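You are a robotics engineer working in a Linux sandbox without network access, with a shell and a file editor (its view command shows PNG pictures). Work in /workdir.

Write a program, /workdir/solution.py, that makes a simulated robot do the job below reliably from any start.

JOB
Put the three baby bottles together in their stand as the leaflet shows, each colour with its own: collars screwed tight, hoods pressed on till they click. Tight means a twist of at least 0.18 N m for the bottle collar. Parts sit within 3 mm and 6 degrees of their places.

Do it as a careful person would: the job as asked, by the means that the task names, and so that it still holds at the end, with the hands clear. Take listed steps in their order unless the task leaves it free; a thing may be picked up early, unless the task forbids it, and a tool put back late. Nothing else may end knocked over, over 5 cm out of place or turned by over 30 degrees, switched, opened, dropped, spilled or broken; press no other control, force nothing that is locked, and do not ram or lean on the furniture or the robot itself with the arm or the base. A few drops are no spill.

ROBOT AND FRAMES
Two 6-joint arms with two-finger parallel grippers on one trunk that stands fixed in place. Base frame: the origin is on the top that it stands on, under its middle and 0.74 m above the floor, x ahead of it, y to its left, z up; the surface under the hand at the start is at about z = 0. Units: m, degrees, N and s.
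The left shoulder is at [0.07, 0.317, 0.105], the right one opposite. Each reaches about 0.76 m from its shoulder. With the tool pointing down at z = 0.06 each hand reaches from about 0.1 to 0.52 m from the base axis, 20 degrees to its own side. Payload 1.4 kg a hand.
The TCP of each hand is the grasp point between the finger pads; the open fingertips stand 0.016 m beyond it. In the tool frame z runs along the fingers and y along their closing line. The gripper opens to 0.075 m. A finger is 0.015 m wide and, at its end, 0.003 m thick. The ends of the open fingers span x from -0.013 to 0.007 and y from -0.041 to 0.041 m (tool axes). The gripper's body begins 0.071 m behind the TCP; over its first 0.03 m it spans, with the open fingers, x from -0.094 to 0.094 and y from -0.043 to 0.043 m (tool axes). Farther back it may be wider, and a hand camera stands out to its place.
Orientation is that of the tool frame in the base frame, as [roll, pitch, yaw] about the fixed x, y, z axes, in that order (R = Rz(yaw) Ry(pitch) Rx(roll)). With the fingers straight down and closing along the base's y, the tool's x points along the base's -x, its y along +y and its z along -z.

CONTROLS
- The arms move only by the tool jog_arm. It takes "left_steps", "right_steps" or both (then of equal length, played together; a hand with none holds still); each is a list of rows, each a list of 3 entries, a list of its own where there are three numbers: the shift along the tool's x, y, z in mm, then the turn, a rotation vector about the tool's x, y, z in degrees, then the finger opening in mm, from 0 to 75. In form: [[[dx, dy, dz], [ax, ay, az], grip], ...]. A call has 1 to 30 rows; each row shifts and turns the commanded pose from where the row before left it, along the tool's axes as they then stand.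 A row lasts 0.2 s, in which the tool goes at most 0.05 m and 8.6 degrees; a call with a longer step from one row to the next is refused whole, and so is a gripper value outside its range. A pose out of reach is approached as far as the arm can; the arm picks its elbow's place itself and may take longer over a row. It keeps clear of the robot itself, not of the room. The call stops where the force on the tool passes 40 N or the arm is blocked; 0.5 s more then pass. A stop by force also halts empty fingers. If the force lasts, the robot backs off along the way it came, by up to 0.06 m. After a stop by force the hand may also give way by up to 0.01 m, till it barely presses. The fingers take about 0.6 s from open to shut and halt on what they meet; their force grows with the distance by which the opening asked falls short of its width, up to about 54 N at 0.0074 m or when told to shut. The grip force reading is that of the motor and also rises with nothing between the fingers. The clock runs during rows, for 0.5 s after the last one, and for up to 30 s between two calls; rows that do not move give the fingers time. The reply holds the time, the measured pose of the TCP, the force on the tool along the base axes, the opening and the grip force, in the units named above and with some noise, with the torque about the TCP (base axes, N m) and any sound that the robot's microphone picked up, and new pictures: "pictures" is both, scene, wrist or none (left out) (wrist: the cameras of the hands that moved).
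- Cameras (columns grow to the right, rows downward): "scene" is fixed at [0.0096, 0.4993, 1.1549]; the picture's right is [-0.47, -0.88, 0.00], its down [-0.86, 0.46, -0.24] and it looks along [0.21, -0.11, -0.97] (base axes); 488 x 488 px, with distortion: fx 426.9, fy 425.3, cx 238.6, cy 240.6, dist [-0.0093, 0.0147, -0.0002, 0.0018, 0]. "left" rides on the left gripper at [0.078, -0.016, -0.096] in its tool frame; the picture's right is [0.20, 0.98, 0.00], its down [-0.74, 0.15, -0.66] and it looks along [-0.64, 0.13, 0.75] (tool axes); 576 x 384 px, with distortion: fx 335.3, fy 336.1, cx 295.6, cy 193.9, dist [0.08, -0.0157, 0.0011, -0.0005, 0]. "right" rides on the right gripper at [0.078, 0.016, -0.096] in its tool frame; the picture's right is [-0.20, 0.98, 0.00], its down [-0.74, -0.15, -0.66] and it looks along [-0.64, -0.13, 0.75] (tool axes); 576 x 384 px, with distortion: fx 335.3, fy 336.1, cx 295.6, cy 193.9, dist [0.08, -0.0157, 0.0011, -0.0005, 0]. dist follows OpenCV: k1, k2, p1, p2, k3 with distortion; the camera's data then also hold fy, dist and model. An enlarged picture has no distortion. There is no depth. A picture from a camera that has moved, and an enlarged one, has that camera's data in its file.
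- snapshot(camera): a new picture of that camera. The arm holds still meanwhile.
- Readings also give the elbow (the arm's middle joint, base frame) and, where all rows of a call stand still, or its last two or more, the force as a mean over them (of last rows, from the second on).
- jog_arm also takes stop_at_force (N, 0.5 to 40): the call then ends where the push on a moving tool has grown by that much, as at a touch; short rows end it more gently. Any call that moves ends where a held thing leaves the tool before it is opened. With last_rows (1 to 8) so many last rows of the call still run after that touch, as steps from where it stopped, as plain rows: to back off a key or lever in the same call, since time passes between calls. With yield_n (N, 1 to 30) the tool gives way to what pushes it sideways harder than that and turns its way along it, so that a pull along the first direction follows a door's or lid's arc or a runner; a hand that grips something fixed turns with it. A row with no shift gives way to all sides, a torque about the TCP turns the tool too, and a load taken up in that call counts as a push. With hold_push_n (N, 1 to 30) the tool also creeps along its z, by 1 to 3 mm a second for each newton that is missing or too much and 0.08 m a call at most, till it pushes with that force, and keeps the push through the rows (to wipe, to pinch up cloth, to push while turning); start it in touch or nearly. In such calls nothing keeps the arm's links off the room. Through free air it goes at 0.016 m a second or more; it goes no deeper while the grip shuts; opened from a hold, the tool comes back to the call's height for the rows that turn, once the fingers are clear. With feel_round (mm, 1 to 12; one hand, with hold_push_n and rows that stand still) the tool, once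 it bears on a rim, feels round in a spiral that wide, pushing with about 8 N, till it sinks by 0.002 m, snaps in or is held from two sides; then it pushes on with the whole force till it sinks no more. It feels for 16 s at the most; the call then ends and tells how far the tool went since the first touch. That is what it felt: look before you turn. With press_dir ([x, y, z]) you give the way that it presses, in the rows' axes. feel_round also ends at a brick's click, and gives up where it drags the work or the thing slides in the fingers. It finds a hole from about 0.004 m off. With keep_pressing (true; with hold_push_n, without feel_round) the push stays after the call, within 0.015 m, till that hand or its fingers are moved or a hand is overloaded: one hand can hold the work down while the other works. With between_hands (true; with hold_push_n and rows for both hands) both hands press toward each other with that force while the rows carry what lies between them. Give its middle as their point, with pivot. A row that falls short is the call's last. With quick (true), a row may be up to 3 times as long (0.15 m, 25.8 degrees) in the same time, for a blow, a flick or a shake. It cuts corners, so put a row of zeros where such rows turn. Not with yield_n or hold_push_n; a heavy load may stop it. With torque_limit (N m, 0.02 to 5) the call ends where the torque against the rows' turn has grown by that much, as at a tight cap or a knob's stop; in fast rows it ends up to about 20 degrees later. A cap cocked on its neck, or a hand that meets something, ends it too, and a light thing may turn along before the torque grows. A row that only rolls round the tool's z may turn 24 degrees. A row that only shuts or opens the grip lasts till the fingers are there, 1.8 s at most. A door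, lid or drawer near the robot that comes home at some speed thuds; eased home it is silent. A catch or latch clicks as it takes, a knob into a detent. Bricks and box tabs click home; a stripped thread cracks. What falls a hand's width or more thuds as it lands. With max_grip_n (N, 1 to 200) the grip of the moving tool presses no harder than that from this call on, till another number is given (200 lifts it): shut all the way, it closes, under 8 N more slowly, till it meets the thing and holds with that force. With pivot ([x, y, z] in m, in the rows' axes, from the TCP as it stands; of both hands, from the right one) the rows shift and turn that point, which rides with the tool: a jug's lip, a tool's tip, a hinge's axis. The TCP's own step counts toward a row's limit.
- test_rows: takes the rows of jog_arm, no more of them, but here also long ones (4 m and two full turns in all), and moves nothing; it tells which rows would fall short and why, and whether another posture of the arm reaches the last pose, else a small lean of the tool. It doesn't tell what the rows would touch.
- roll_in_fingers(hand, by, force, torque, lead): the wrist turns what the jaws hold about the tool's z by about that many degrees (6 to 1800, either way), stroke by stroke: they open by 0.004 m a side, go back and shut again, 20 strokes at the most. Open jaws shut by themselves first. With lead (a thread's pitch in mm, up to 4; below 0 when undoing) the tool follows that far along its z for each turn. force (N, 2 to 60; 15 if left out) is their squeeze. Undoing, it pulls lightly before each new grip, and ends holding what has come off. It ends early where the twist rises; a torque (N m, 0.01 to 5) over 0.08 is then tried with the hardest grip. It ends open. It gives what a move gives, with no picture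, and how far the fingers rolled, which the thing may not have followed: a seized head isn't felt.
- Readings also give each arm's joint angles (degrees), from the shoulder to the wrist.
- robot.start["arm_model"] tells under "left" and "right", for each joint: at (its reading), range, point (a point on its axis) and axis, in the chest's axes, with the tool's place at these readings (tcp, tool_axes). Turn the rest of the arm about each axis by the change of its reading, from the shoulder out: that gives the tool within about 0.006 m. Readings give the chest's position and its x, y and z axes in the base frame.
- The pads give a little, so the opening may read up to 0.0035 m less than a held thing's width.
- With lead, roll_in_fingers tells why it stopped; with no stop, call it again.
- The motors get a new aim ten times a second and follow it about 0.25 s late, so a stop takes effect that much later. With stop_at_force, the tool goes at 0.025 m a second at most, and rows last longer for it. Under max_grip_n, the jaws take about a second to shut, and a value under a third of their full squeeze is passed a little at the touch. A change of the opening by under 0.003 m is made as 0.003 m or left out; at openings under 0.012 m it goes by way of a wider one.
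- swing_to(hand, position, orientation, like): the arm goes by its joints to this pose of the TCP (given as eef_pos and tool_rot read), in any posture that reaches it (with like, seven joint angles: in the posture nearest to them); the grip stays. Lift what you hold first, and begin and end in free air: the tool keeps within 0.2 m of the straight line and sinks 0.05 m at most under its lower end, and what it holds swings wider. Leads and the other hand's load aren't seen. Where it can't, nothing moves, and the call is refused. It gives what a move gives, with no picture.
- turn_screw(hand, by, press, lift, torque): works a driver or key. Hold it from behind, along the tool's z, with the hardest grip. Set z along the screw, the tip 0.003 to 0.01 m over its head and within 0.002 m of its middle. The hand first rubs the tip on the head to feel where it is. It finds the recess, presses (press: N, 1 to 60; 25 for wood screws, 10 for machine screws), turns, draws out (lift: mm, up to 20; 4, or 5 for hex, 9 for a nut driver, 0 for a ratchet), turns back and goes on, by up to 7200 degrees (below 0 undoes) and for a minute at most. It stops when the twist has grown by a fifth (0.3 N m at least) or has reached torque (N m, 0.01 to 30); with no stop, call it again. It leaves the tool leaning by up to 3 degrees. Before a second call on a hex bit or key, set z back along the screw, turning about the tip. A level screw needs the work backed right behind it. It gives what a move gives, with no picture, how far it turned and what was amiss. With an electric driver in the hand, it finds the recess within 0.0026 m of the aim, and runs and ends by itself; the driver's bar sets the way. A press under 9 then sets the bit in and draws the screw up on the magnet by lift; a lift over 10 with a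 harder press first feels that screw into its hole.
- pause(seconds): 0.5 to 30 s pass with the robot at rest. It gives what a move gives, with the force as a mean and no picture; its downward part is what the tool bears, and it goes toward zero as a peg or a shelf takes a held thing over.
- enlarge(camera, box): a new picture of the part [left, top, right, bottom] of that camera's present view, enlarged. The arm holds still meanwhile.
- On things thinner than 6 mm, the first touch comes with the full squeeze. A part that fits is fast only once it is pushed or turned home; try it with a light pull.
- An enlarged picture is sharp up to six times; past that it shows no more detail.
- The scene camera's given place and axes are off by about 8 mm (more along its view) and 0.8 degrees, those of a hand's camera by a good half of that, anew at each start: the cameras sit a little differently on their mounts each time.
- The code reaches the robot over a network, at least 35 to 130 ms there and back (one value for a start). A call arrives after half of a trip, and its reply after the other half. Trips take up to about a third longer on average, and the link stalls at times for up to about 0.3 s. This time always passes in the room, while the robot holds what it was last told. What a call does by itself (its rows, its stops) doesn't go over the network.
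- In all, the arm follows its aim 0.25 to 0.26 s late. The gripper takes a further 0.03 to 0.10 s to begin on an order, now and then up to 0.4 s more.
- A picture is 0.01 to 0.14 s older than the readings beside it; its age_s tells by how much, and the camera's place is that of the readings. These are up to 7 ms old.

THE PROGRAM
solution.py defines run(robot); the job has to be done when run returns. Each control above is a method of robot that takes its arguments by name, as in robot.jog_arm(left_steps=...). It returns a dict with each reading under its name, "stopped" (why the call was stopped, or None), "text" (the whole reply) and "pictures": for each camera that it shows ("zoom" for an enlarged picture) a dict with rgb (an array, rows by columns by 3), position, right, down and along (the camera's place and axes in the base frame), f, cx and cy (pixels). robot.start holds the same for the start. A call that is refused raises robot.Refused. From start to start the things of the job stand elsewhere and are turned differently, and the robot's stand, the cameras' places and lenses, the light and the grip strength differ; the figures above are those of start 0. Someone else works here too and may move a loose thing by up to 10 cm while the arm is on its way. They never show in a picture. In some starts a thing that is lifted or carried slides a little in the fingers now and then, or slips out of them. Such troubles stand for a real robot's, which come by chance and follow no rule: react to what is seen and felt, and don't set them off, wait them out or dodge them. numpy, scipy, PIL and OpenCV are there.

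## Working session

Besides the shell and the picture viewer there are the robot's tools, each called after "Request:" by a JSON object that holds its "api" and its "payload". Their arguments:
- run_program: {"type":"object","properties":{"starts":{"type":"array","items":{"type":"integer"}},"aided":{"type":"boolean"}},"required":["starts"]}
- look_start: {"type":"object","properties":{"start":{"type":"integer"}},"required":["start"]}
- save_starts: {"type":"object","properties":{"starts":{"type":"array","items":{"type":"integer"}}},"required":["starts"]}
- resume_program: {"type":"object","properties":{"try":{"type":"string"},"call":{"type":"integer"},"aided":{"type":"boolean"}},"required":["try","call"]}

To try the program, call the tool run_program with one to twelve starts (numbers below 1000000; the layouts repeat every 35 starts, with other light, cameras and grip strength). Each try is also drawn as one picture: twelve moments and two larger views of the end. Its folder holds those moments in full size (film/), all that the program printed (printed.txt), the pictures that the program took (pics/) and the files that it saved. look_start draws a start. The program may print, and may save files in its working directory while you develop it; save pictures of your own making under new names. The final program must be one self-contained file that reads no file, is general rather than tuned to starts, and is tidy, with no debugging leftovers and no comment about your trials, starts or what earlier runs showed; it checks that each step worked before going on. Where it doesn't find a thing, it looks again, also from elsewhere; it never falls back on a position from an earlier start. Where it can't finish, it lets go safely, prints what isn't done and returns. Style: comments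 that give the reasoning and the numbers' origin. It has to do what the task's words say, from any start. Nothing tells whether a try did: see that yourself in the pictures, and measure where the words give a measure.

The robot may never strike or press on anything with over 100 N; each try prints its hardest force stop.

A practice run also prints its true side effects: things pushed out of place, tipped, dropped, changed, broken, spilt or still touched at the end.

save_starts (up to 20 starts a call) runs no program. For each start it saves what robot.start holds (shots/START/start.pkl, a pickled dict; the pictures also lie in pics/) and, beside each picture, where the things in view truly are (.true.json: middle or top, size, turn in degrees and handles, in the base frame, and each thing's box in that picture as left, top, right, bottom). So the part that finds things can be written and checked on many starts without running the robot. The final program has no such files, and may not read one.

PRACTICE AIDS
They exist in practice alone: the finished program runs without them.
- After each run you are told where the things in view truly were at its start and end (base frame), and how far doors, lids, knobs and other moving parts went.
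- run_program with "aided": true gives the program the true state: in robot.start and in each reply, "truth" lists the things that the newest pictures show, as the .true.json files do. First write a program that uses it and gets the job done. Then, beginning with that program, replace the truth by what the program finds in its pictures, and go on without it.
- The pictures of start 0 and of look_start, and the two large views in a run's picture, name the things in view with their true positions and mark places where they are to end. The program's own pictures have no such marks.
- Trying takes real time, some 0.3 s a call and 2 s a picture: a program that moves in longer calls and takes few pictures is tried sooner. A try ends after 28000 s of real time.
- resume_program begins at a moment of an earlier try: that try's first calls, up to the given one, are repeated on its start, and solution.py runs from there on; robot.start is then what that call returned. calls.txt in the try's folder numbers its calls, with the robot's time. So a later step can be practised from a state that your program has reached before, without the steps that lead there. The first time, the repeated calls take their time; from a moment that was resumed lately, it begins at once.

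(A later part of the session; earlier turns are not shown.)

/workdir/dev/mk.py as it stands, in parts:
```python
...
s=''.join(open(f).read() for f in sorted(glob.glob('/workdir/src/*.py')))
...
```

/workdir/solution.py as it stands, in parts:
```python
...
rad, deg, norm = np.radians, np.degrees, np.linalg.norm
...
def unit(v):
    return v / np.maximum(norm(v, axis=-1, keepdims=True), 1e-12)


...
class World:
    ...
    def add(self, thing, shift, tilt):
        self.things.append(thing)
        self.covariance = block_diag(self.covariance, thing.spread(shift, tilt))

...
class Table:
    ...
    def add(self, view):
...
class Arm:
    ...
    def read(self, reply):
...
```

View /workdir/v/z.png

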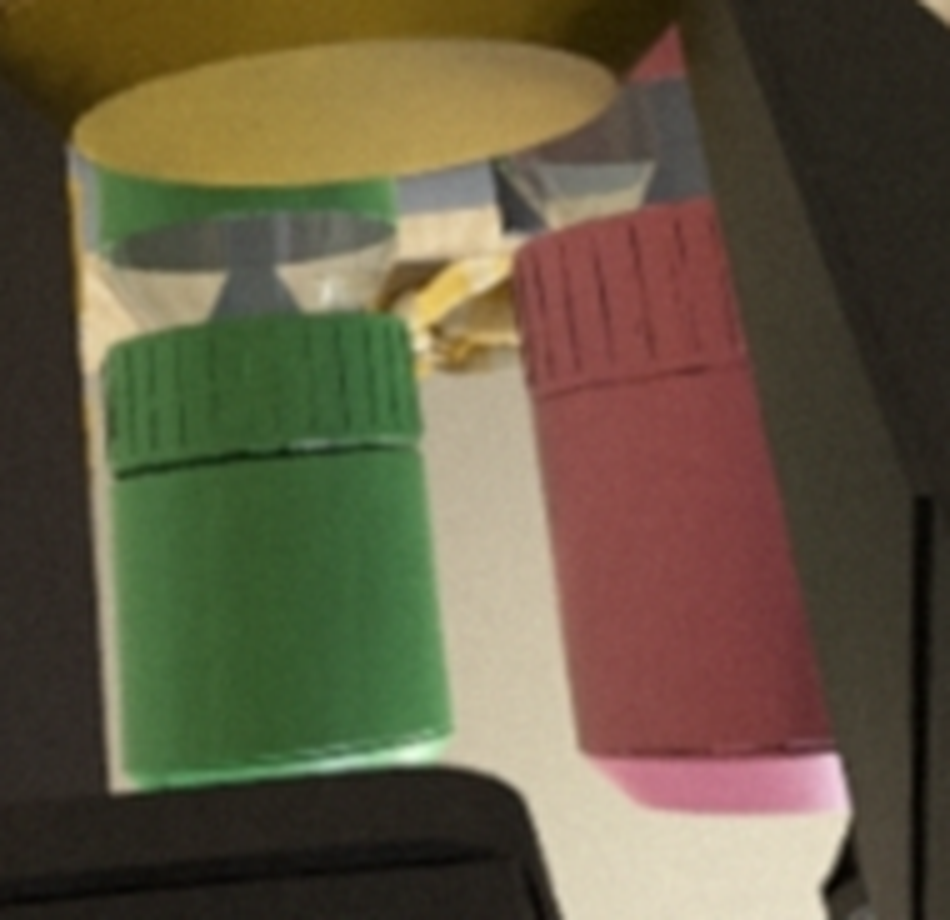

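View /workdir/v/a0.png

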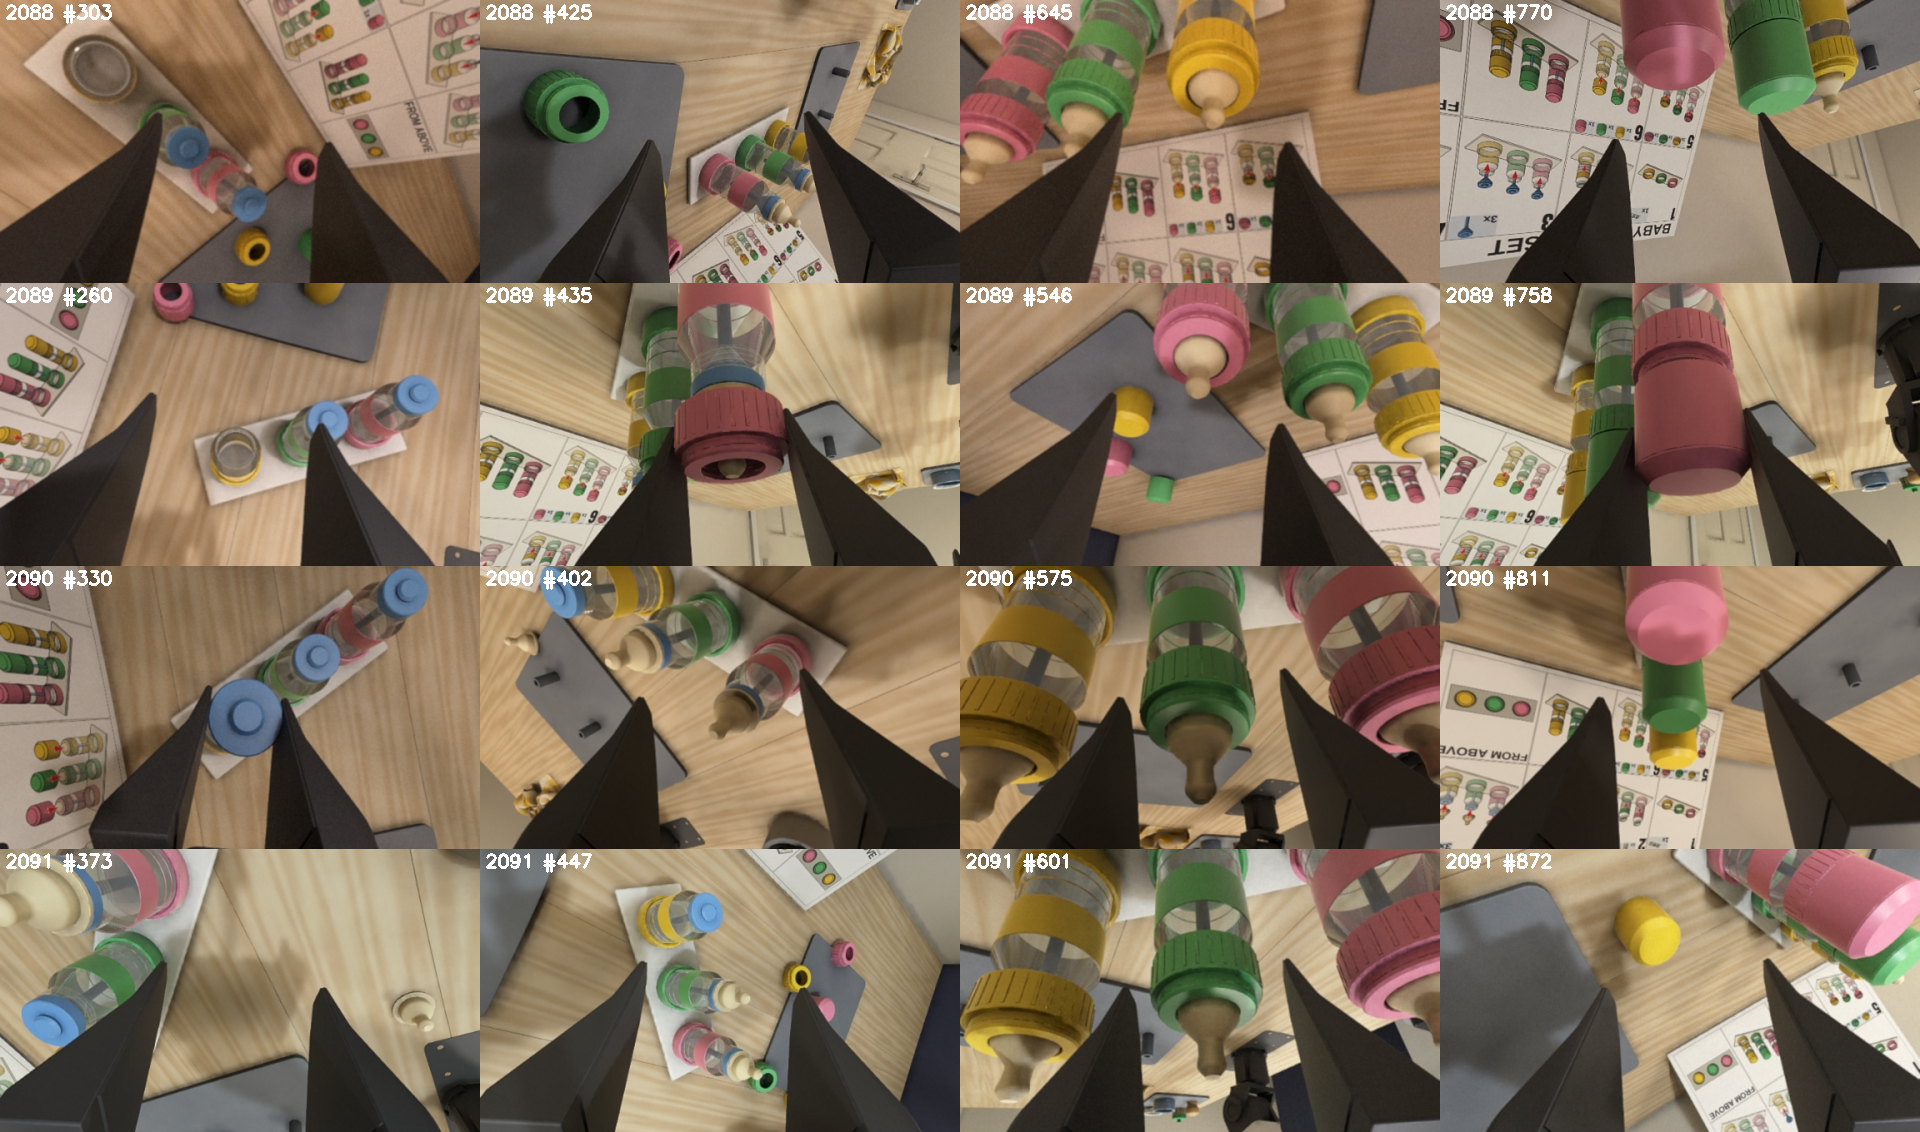

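View /workdir/v/a1.png

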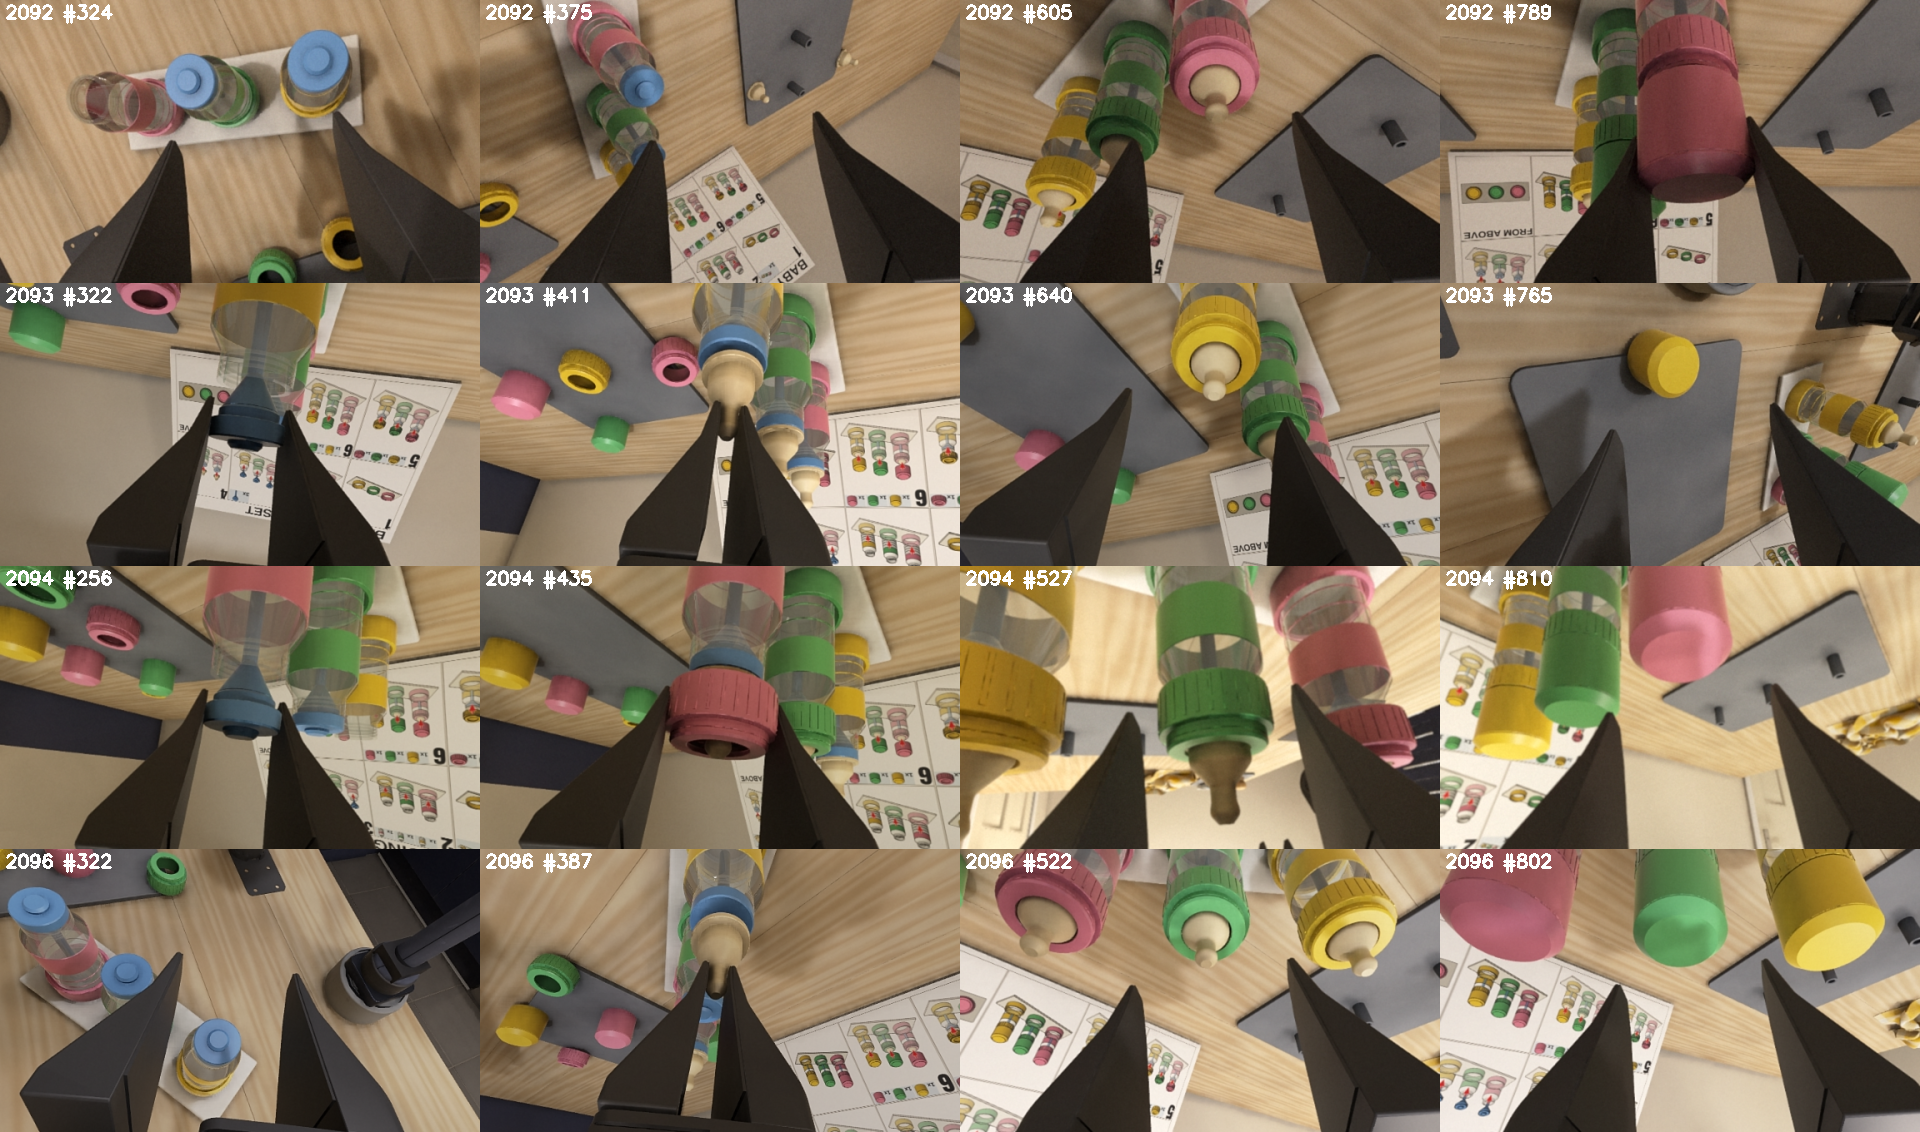

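View /workdir/v/a2.png

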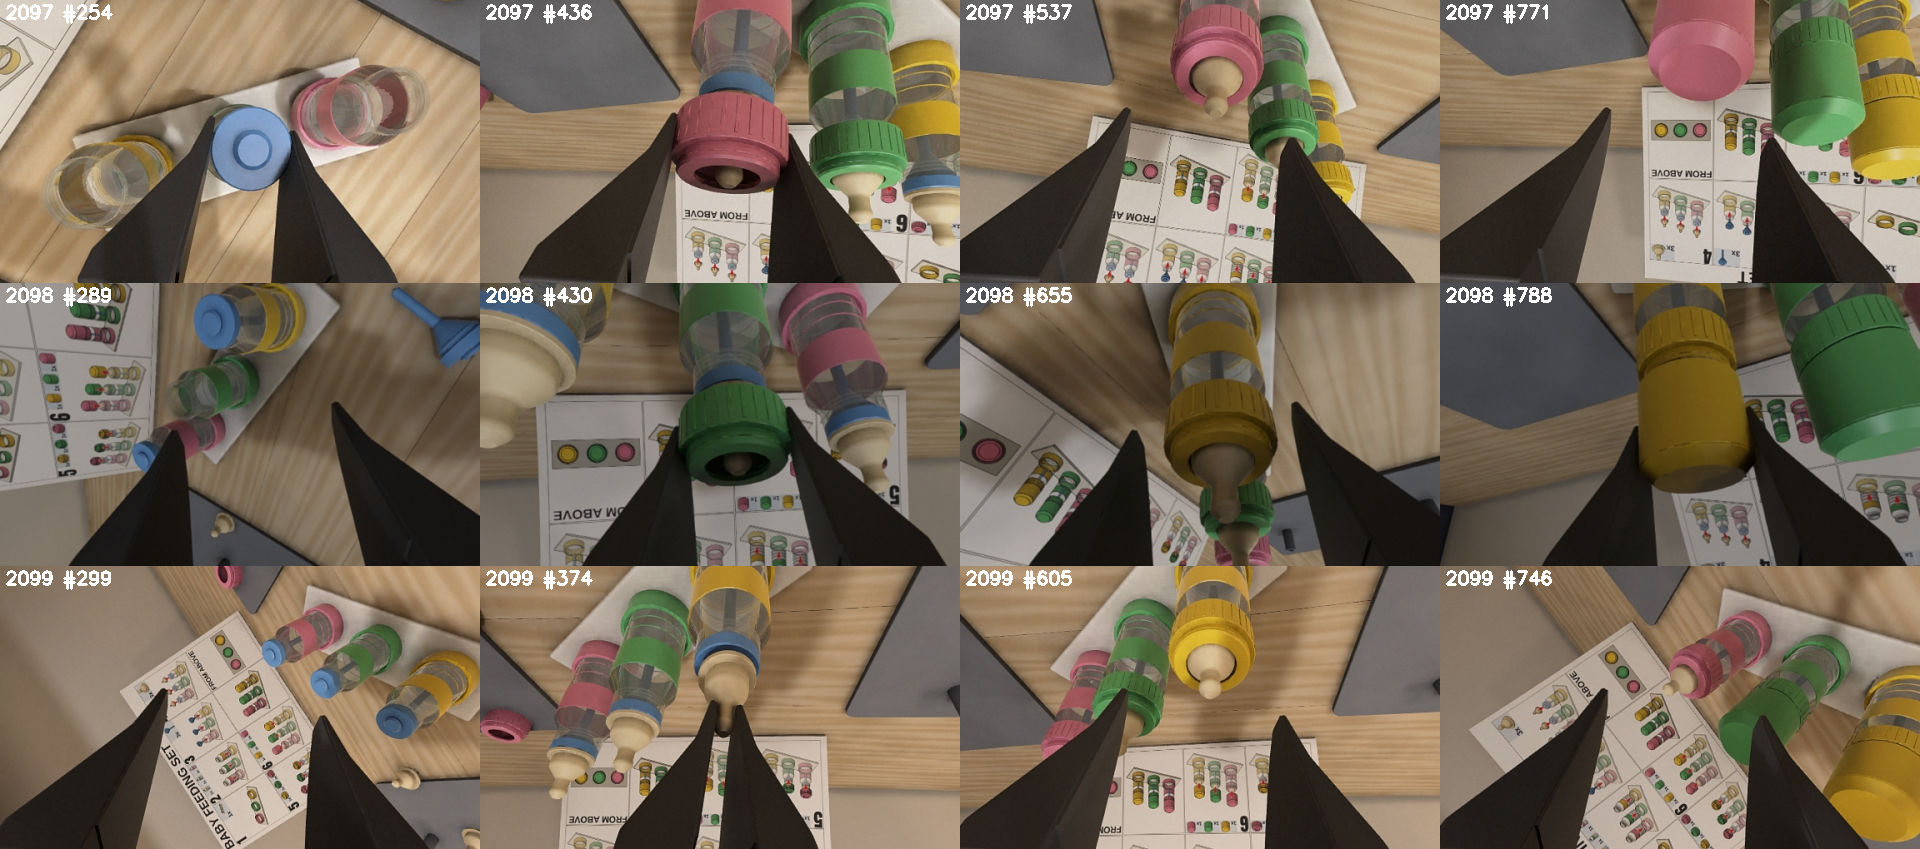

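View /workdir/v/ends.png

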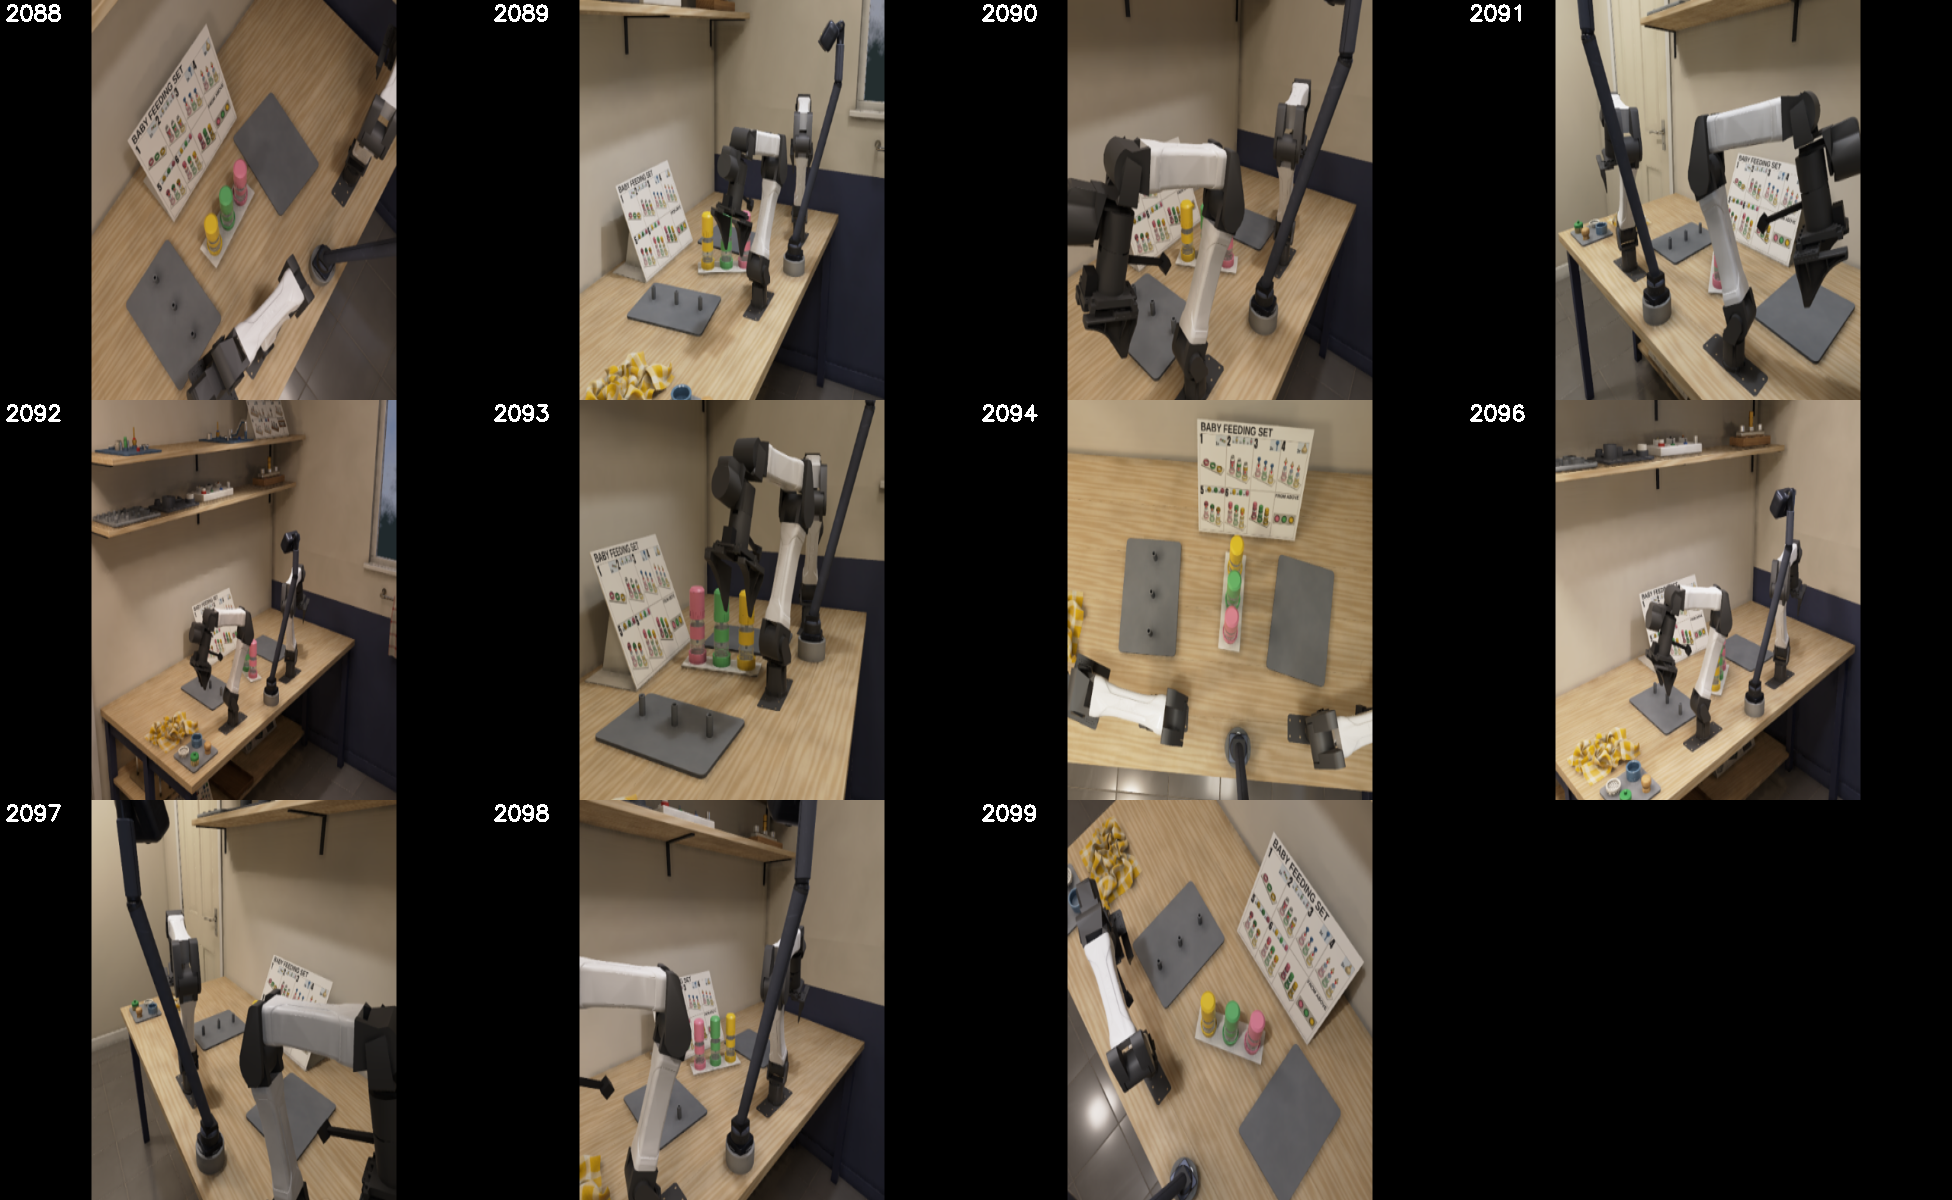

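```bash
cd /workdir; cat dev/stops.py | head -30; grep -v "jog_arm$\|snapshot$\|enlarge$" runs/071_start2088/calls.txt | head; grep -n "arccos\|arcsin" solution.py; grep -n "lookouts" solution.py; grep -n "def angle_between" -A5 solution.py; cat dev/mk.py; ls src
```

```text
"hard stops and reach refusals of runs"
import sys; sys.path.insert(0,'/workdir/dev')
from lk import *
import re
def own(side,q):
    balls=hand_balls(side,.04); p,R=forward(0,q); hand,links=p[:,None]+balls[:,:3]@R.swapaxes(1,2),link_balls(0,q)
    return (np.min([norm(hand-links[:,k,None],axis=-1) for k in range(5)],0)-.05-balls[:,3]).min(1)
for run in sorted(glob.glob(f'/workdir/runs/{sys.argv[1]}*')):
    try: f=open(run+'/plays.pkl','rb')
    except OSError: continue
    P={}
    while True:
        try: r=pickle.load(f); P[r['n']]=r
        except Exception: break
    for n,name,k,d in load(run):
        if name!='jog_arm': continue
        t=d['text']; s=d['stopped'] or ''; r=P[max(x for x in P if x<=n)]
        if 'out of reach' in t or 'blocked' in s or 'passed its limit' in s and 'max_grip_n' not in k and 'stop_at_force' not in k and len(r['aims']):
            why=re.search(r'\(row \d+: ([^)]*)',t); print(run[-11:],n,r['side'][0],r['by'],why.group(1) if why else s[30:120],deg(r['m1']).round().astype(int),'own %.3f'%own(r['side'],r['m1'][None])[0],r['F'])
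65:    return np.arccos(np.clip(np.sum(a * b, -1), -1, 1))
128:    bend = np.where(abs(c) < 1, np.arccos(np.clip(c, -1, 1)), np.nan)
132:                     -np.arcsin(np.clip(M[..., 1, 2], -1, 1)),
484:            out = about(2, np.arctan2(eye[1], eye[0]) + side * np.arccos(grazing))[:, 0]
1548:                slant = deg(np.arccos(abs(unit(rays[:, 0]) @ thing.axis)))
1480:def lookouts(arm):
1496:        self.lookouts = {arm: lookouts(arm) for arm in self.arms}
1535:            q, view, room = self.lookouts[arm], self.open_view[arm], self.room(arm, [thing])
64:def angle_between(a, b):
65-    return np.arccos(np.clip(np.sum(a * b, -1), -1, 1))
66-
67-
68-def swing(a, b):
69-    """The least rotation that takes direction a to direction b."""
import glob,sys,re
s=''.join(open(f).read() for f in sorted(glob.glob('/workdir/src/*.py')))
open('/workdir/dev/S.py','w').write(s)
if sys.argv[1:2]==['dev']:
    for x in sys.argv[2:]: s+='\n'+open(f'/workdir/dev/exp/{x}.py').read()
    open('/workdir/solution.py','w').write("import os\nos.environ['OMP_NUM_THREADS']=os.environ['OPENBLAS_NUM_THREADS']='1'\nSOURCE=r'''"+s+"'''\n"+'''import sys,types; sys.path.insert(0,'/workdir/dev')
import wrap
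def run(robot):
    open('S.py','w').write(SOURCE); S=types.ModuleType('S'); exec(compile(SOURCE,'S.py','exec'),S.__dict__); wrap.run(S,robot)
''')
if sys.argv[1:]==['final']: open('/workdir/solution.py','w').write(s)
00_head.py
10_kin.py
15_parts.py
17_hand.py
18_faults.py
20_sight.py
30_world.py
40_plan.py
45_arm.py
47_hold.py
50_job.py
60_job.py
```

```bash
cd /workdir && sed -n 478,488p solution.py; sed -n 1480,1494p solution.py; grep -n "def lower" -A22 solution.py; grep -n "def pick" -A60 solution.py; head -3 runs/071_start2088/calls.txt; grep -n "slant = deg" src/*.py; grep -n '"snap" in arm.heard' src/*.py
```

```text
        strokes.append(np.c_[-y, x, 0 * x] * 2 * np.pi * r / count)
    sorts = np.repeat([RIM] * (len(points) - len(printed)) + [LINE] * len(printed), [len(p) for p in points])
    for (r0, h0), (r1, h1) in zip(outline, outline[1:]):
        grazing = (r0 + (r1 - r0) / (h1 - h0 + 1e-9) * (eye[2] - h0)) / (np.hypot(*eye[:2]) + 1e-9)
        count = int(np.hypot(r1 - r0, h1 - h0) / .0025) + 1
        for side in (1, -1) if abs(grazing) < 1 else ():
            out = about(2, np.arctan2(eye[1], eye[0]) + side * np.arccos(grazing))[:, 0]
            stroke = ((r1 - r0) * out + (h1 - h0) * UP) / count
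            points.append(r0 * out + h0 * UP + (np.arange(count)[:, None] + .5) * stroke)
            strokes.append(np.tile(stroke, (count, 1)))
    points, strokes = thing.place + np.concatenate(points) @ axes.T, np.concatenate(strokes) @ axes.T
def lookouts(arm):
    """Postures, drawn at random, in which the camera looks down past raised fingers."""
    q = CHANCE.uniform(rad([-110, -35, 50, 25, -55, -110]), rad([110, 55, 135, 82, 55, 110]), (60000, 6))
    p, R = forward(arm.foot(), q)
    eye, looking = p + R @ arm.mount[0], R @ arm.mount[1][:, 2]
    return q[(looking[:, 2] < -.45) & (p[:, 2] > .16) & (eye[:, 2] > .19) & (eye[:, 2] < .38)][:2500]


# ------------------------------------------------------------------------------ looking about

class Scout:
    """Moves the arms through the room and keeps the picture of it up to date."""

    def __init__(self, robot):
        self.arms = [Arm(robot, side) for side in SIDES]
1882:    def lower(self, arm, p, R, step, force):
1883-        """Go down to a pose, or to a touch; returns how far short that is. The joints' friction can
1884-        feel like a touch, but only once."""
1885-        for _ in range(2):
1886-            through = arm.slide(p, R, step, stop_at_force=force)
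1887-            short = (arm.pose()[0] - p)[2]
1888-            if short < (.004 if through else .002):
1889-                break
1890-            arm.expect(through or "row's line" in arm.halt)
1891-        return short
1892-
1893-    def holds(self, arm, grip):
1894-        # The pads give by up to 3.5 mm. Empty jaws go to the opening asked and rest there with no force.
1895-        return -.006 < arm.opening - width_of(grip) < .004 and arm.reading("gripper_force") > 2
1896-
1897-    def pick(self, part, arm, grip, R, spare):
1898-        arm.grip, ground = width_of(grip) + spare, 0
1899-
1900-        def pose():
1901-            p, R_now = tool_for(grip, part.place, part.axis, R)
1902-            # Of slanting jaws the lower one has to touch first: the upper one would roll the part out.
1903-            p = p + .006 * R_now[2, 1] * R_now[:, 1]
1904-            dig = max(part.lowest()[2] + .001 + lowest_finger(R_now, arm.grip), ground) - p[2]
1745:        def picking(arm, grip):
1746-            return ease(arm, self.room(arm, [part]), grip, *resting, LIFT)[0].max(1)
1747-
1748-        # From a pose that leads nowhere it is at least within easy reach for another change of grip. On its
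1749-        # side it should allow one square to its axis, since with that it can be stood up.
1750-        square = np.max([picking(arm, grip_on(part, lean)) for arm in self.arms for lean in (-80, 80)], 0)
1751-        onward = .14 - .1 * norm(resting[0] - [.3, stack[0].place[1], 0], axis=1) + .02 * resting[1][:, 2]
1752-        onward -= .06 * (1 - np.minimum(square, 1)) * (resting[1][:, 2] < .5)
1753-        for arm in self.arms:
1754-            for grip in (grip_on(part, lean) for lean in range(-65, 66, 10)):
1755-                final = self.seating(arm, grip, stack)[0]
1756-                if final > FEASIBLE:
1757-                    onward = np.maximum(onward, np.minimum(picking(arm, grip), final))
1758-        onward = onward.reshape(len(chosen), -1)[:, ends]
1759-        onward *= np.interp(axes[..., 2], *(([-.25, 0], [.4, 1]) if long else ([0, .7, .97, 1], [.3, .5, .7, 1])))
1760-        for top, place, axis in self.laid:          # a pose that was tried for this step has not helped
1761-            if top is stack[-1]:
1762-                onward[(norm(places - place, axis=-1) < .04) & (axes @ axis > .8)] *= .6
1763-        return places.reshape(-1, 3), axes.reshape(-1, 3), onward.ravel()
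1764-
1765-    def relay(self, arm, grip, part, relays):
1766-        """The best of these poses for a grip: its worth, place, axis and the tool's axes."""
1767-        places, axes, onward = relays
1768-        score, R = ease(arm, self.room(arm, [part]), grip, places, axes, LIFT)
1769-        worth = np.minimum(score, onward[:, None] + .1 * score * onward[:, None]) * (score > FEASIBLE)
1770-        i, j = np.unravel_index(worth.argmax(), worth.shape)
1771-        return worth[i, j], places[i], axes[i], R[i, j]
1772-
1773-    def choose_grip(self, part, stack, spare=SPARE):
1774-        """The arm, grip, tool's axes and spare opening that take the part to its seat, or else to a
1775-        relay; None if none do."""
1776-        picks = []
1777-        for arm in self.arms:
1778-            room = self.room(arm, [part])
1779-            for rank, height in enumerate(HANDLING[part.kind].heights):
1780-                for grip in filter(fits_hand, (grip_on(part, lean, height) for lean in range(-145, 146, 5))):
1781-                    opening = width_of(grip) + spare
1782-                    score, R = ease(arm, room, grip, part.place[None], part.axis[None], LIFT, opening)
1783-                    if score.max() > FEASIBLE:
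1784-                        picks.append((score.max() * .8 ** rank, arm, grip, R[0, score.argmax()]))
1785-        picks.sort(key=lambda pick: -pick[0])
1786-
1787-        def both(first, second):
1788-            return (min(first, second) + .1 * (first + second)) * (second > 0)
1789-
1790-        finals = [self.seating(arm, grip, stack)[0] for _, arm, grip, _ in picks]
1791-        worths = [both(pick[0], final * (final > FEASIBLE + .05)) for pick, final in zip(picks, finals)]
1792-        if picks and max(worths) < .5:
1793-            relays, tried = self.relays(part, stack), set()
1794-            for i, (score, arm, grip, _) in enumerate(picks):
1795-                sort = arm, round(lean_of(grip) / 15), round(height_of(grip), 2)
1796-                if sort not in tried and (len(tried) < 16 or max(worths) <= 0):
1797-                    tried.add(sort)
1798-                    worths[i] = max(worths[i], .6 * both(score, self.relay(arm, grip, part, relays)[0]))
1799-        if max(worths, default=0) > 0:
1800-            return *picks[np.argmax(worths)][1:], spare
1801-        return self.choose_grip(part, stack, SNUG) if spare > SNUG else None
1802-
1803-    def choose_push(self, part, dragging=False):
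1804-        """The arm, the tool's axes, and the start and end of a push with the shut fingertips that
1805-        takes a part a few centimetres toward more room and easier reach. Pushes are drawn at random.
--
1897:    def pick(self, part, arm, grip, R, spare):
1898-        arm.grip, ground = width_of(grip) + spare, 0
1899-
1900-        def pose():
1901-            p, R_now = tool_for(grip, part.place, part.axis, R)
1902-            # Of slanting jaws the lower one has to touch first: the upper one would roll the part out.
1903-            p = p + .006 * R_now[2, 1] * R_now[:, 1]
1904-            dig = max(part.lowest()[2] + .001 + lowest_finger(R_now, arm.grip), ground) - p[2]
1905-            # The fingertips reach 9 mm beyond the middle of the pads: any higher, they would miss the axis.
1906-            if dig > .0095:
1907-                raise Trouble(f"the fingers do not get down round the {part}")
1908-            return p + max(dig, 0) * upward(R_now), R_now
1909-
1910-        def check(may_be_dark):
1911-            for _ in range(3):
1912-                before = part.middle()
1913-                if self.look(arm).get(part) == 0 and not may_be_dark or part not in self.world.things:
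1914-                    arm.goal = None
1915-                    raise Trouble(f"the {part} is no longer where it was")
1916-                if norm(part.middle() - before) < .005:
1917-                    break
1918-
1919-        self.hover(arm, *pose(), LIFT)
1920-        check(False)
1921-        p, R = pose()                               # the close look may have moved it toward something
1922-        way = inverse(arm.foot(), p + np.linspace(0, LIFT, 4)[:, None] * upward(R), R)
1923-        if self.room(arm, [part]).gap_at(arm.foot(), way, arm.balls()).min() < -.001:
1924-            raise Trouble(f"no room for the hand round the {part}")
1925-        arm.settle(p + (LIFT - .01) * upward(R), R, .002, 2)
1926-        self.lower(arm, p, R, .012, 12)
1927-        touched = bool(arm.halt)                    # the table or a board, whose friction would keep the jaws open
1928-        check(True)                                 # it now lies in the hand's shadow
1929-        ground = (arm.pose()[0][2] + .001) * touched
1930-        arm.settle(*pose(), .0012, 2)
1931-        arm.set_grip(PINCH * (part.kind == "teat"), HANDLING[part.kind].force)
1932-        if not self.holds(arm, grip):
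1933-            raise Trouble(f"the grip on the {part} failed at {1000 * arm.opening:.0f} mm")
1934-        # The jaws have centred it and turned it square to themselves. A teat's bulb gives, and all of it with it.
1935-        held, height = part.within(*arm.pose()), height_of(grip)
1936-        axis = unit(held.axis * [1, 0, 1])
1937-        dent = np.array([0, np.sqrt(np.clip(1 - arm.opening / BULB, .01, .3)), 0]) * (part.kind == "teat")
1938-        arm.gripped = Thing(part.kind, part.colour, held.at(height) * [1, 0, 1] - height * axis, axis, dent)
1939-        arm.load = part
1940-        self.fast.discard(str(part))
1941-        self.world.renew(part, arm.gripped, .002, rad(4), arm)
1942-        if part.colour in COLOURS:                  # there is only one of it
1943-            for twin in self.best(part.colour, part.kind):
1944-                if twin is not part:
1945-                    self.world.remove(twin)
1946-
1947-    def try_lift(self, arm, stack):
1948-        """A collar that is gripped over its seat may have caught the thread, and the bottle would come up
1949-        with it. So it first rises by less than the ring's 22 mm, and goes back unless it is seen to be free."""
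1950-        (p, R), (ring, bottle, *_), collar = arm.pose(), stack, arm.load
1951-        self.lift(arm, .015)
1952-        self.world.shake(stack[1:], .008 * UP)
1953-        shown = self.look(arm)
1954-        free = shown.get(collar) and shown.get(bottle) and bottle.place[2] - ring.place[2] < .007
1955-        self.world.shake(stack[1:], .02 * UP)
1956-        self.world.tie(bottle, ring, HANDLING["bottle"].seat, [.01, .01, .0004], rad(10))
1957-        if not free:
1 1.9 s jog_arm
2 5.4 s jog_arm
3 7.2 s jog_arm
src/50_job.py:63:                slant = deg(np.arccos(abs(unit(rays[:, 0]) @ thing.axis)))
src/60_job.py:476:        if kind == "hood" and "snap" in arm.heard:
src/60_job.py:561:            if "snap" in arm.heard or not through:
src/60_job.py:564:        if "snap" in arm.heard:
```

```bash
cd /workdir && python3 - <<'E'
p='src/50_job.py'; s=open(p).read()
a="slant = deg(np.arccos(abs(unit(rays[:, 0]) @ thing.axis)))"
b="slant = deg(np.arccos(np.minimum(abs(unit(rays[:, 0]) @ thing.axis), 1)))"
assert s.count(a)==1; open(p,'w').write(s.replace(a,b))
p='src/60_job.py'; s=open(p).read()
a='''        if kind == "hood" and "snap" in arm.heard:
            self.fast.add(str(part))
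'''
b=a+'''            print(f"{part} clicked as it was set on")
'''
assert s.count(a)==1; open(p,'w').write(s.replace(a,b))
E
python3 dev/mk.py final && diff old/solution_ctx20a.py solution.py; python3 -c "import ast;ast.parse(open('solution.py').read())" && cp solution.py old/solution_ctx21a.py && cp -r src old/src_ctx21a; grep -n "open(\|import " solution.py
```

```text
1548c1548
<                 slant = deg(np.arccos(abs(unit(rays[:, 0]) @ thing.axis)))
---
>                 slant = deg(np.arccos(np.minimum(abs(unit(rays[:, 0]) @ thing.axis), 1)))
2145a2146
>             print(f"{part} clicked as it was set on")
12:from collections import Counter, namedtuple
13:from contextlib import suppress
14:from copy import copy
16:import cv2
17:import numpy as np
18:from scipy.linalg import block_diag
19:from scipy.ndimage import map_coordinates
20:from scipy.optimize import least_squares
21:from scipy.spatial import ConvexHull
22:from scipy.spatial.transform import Rotation
```

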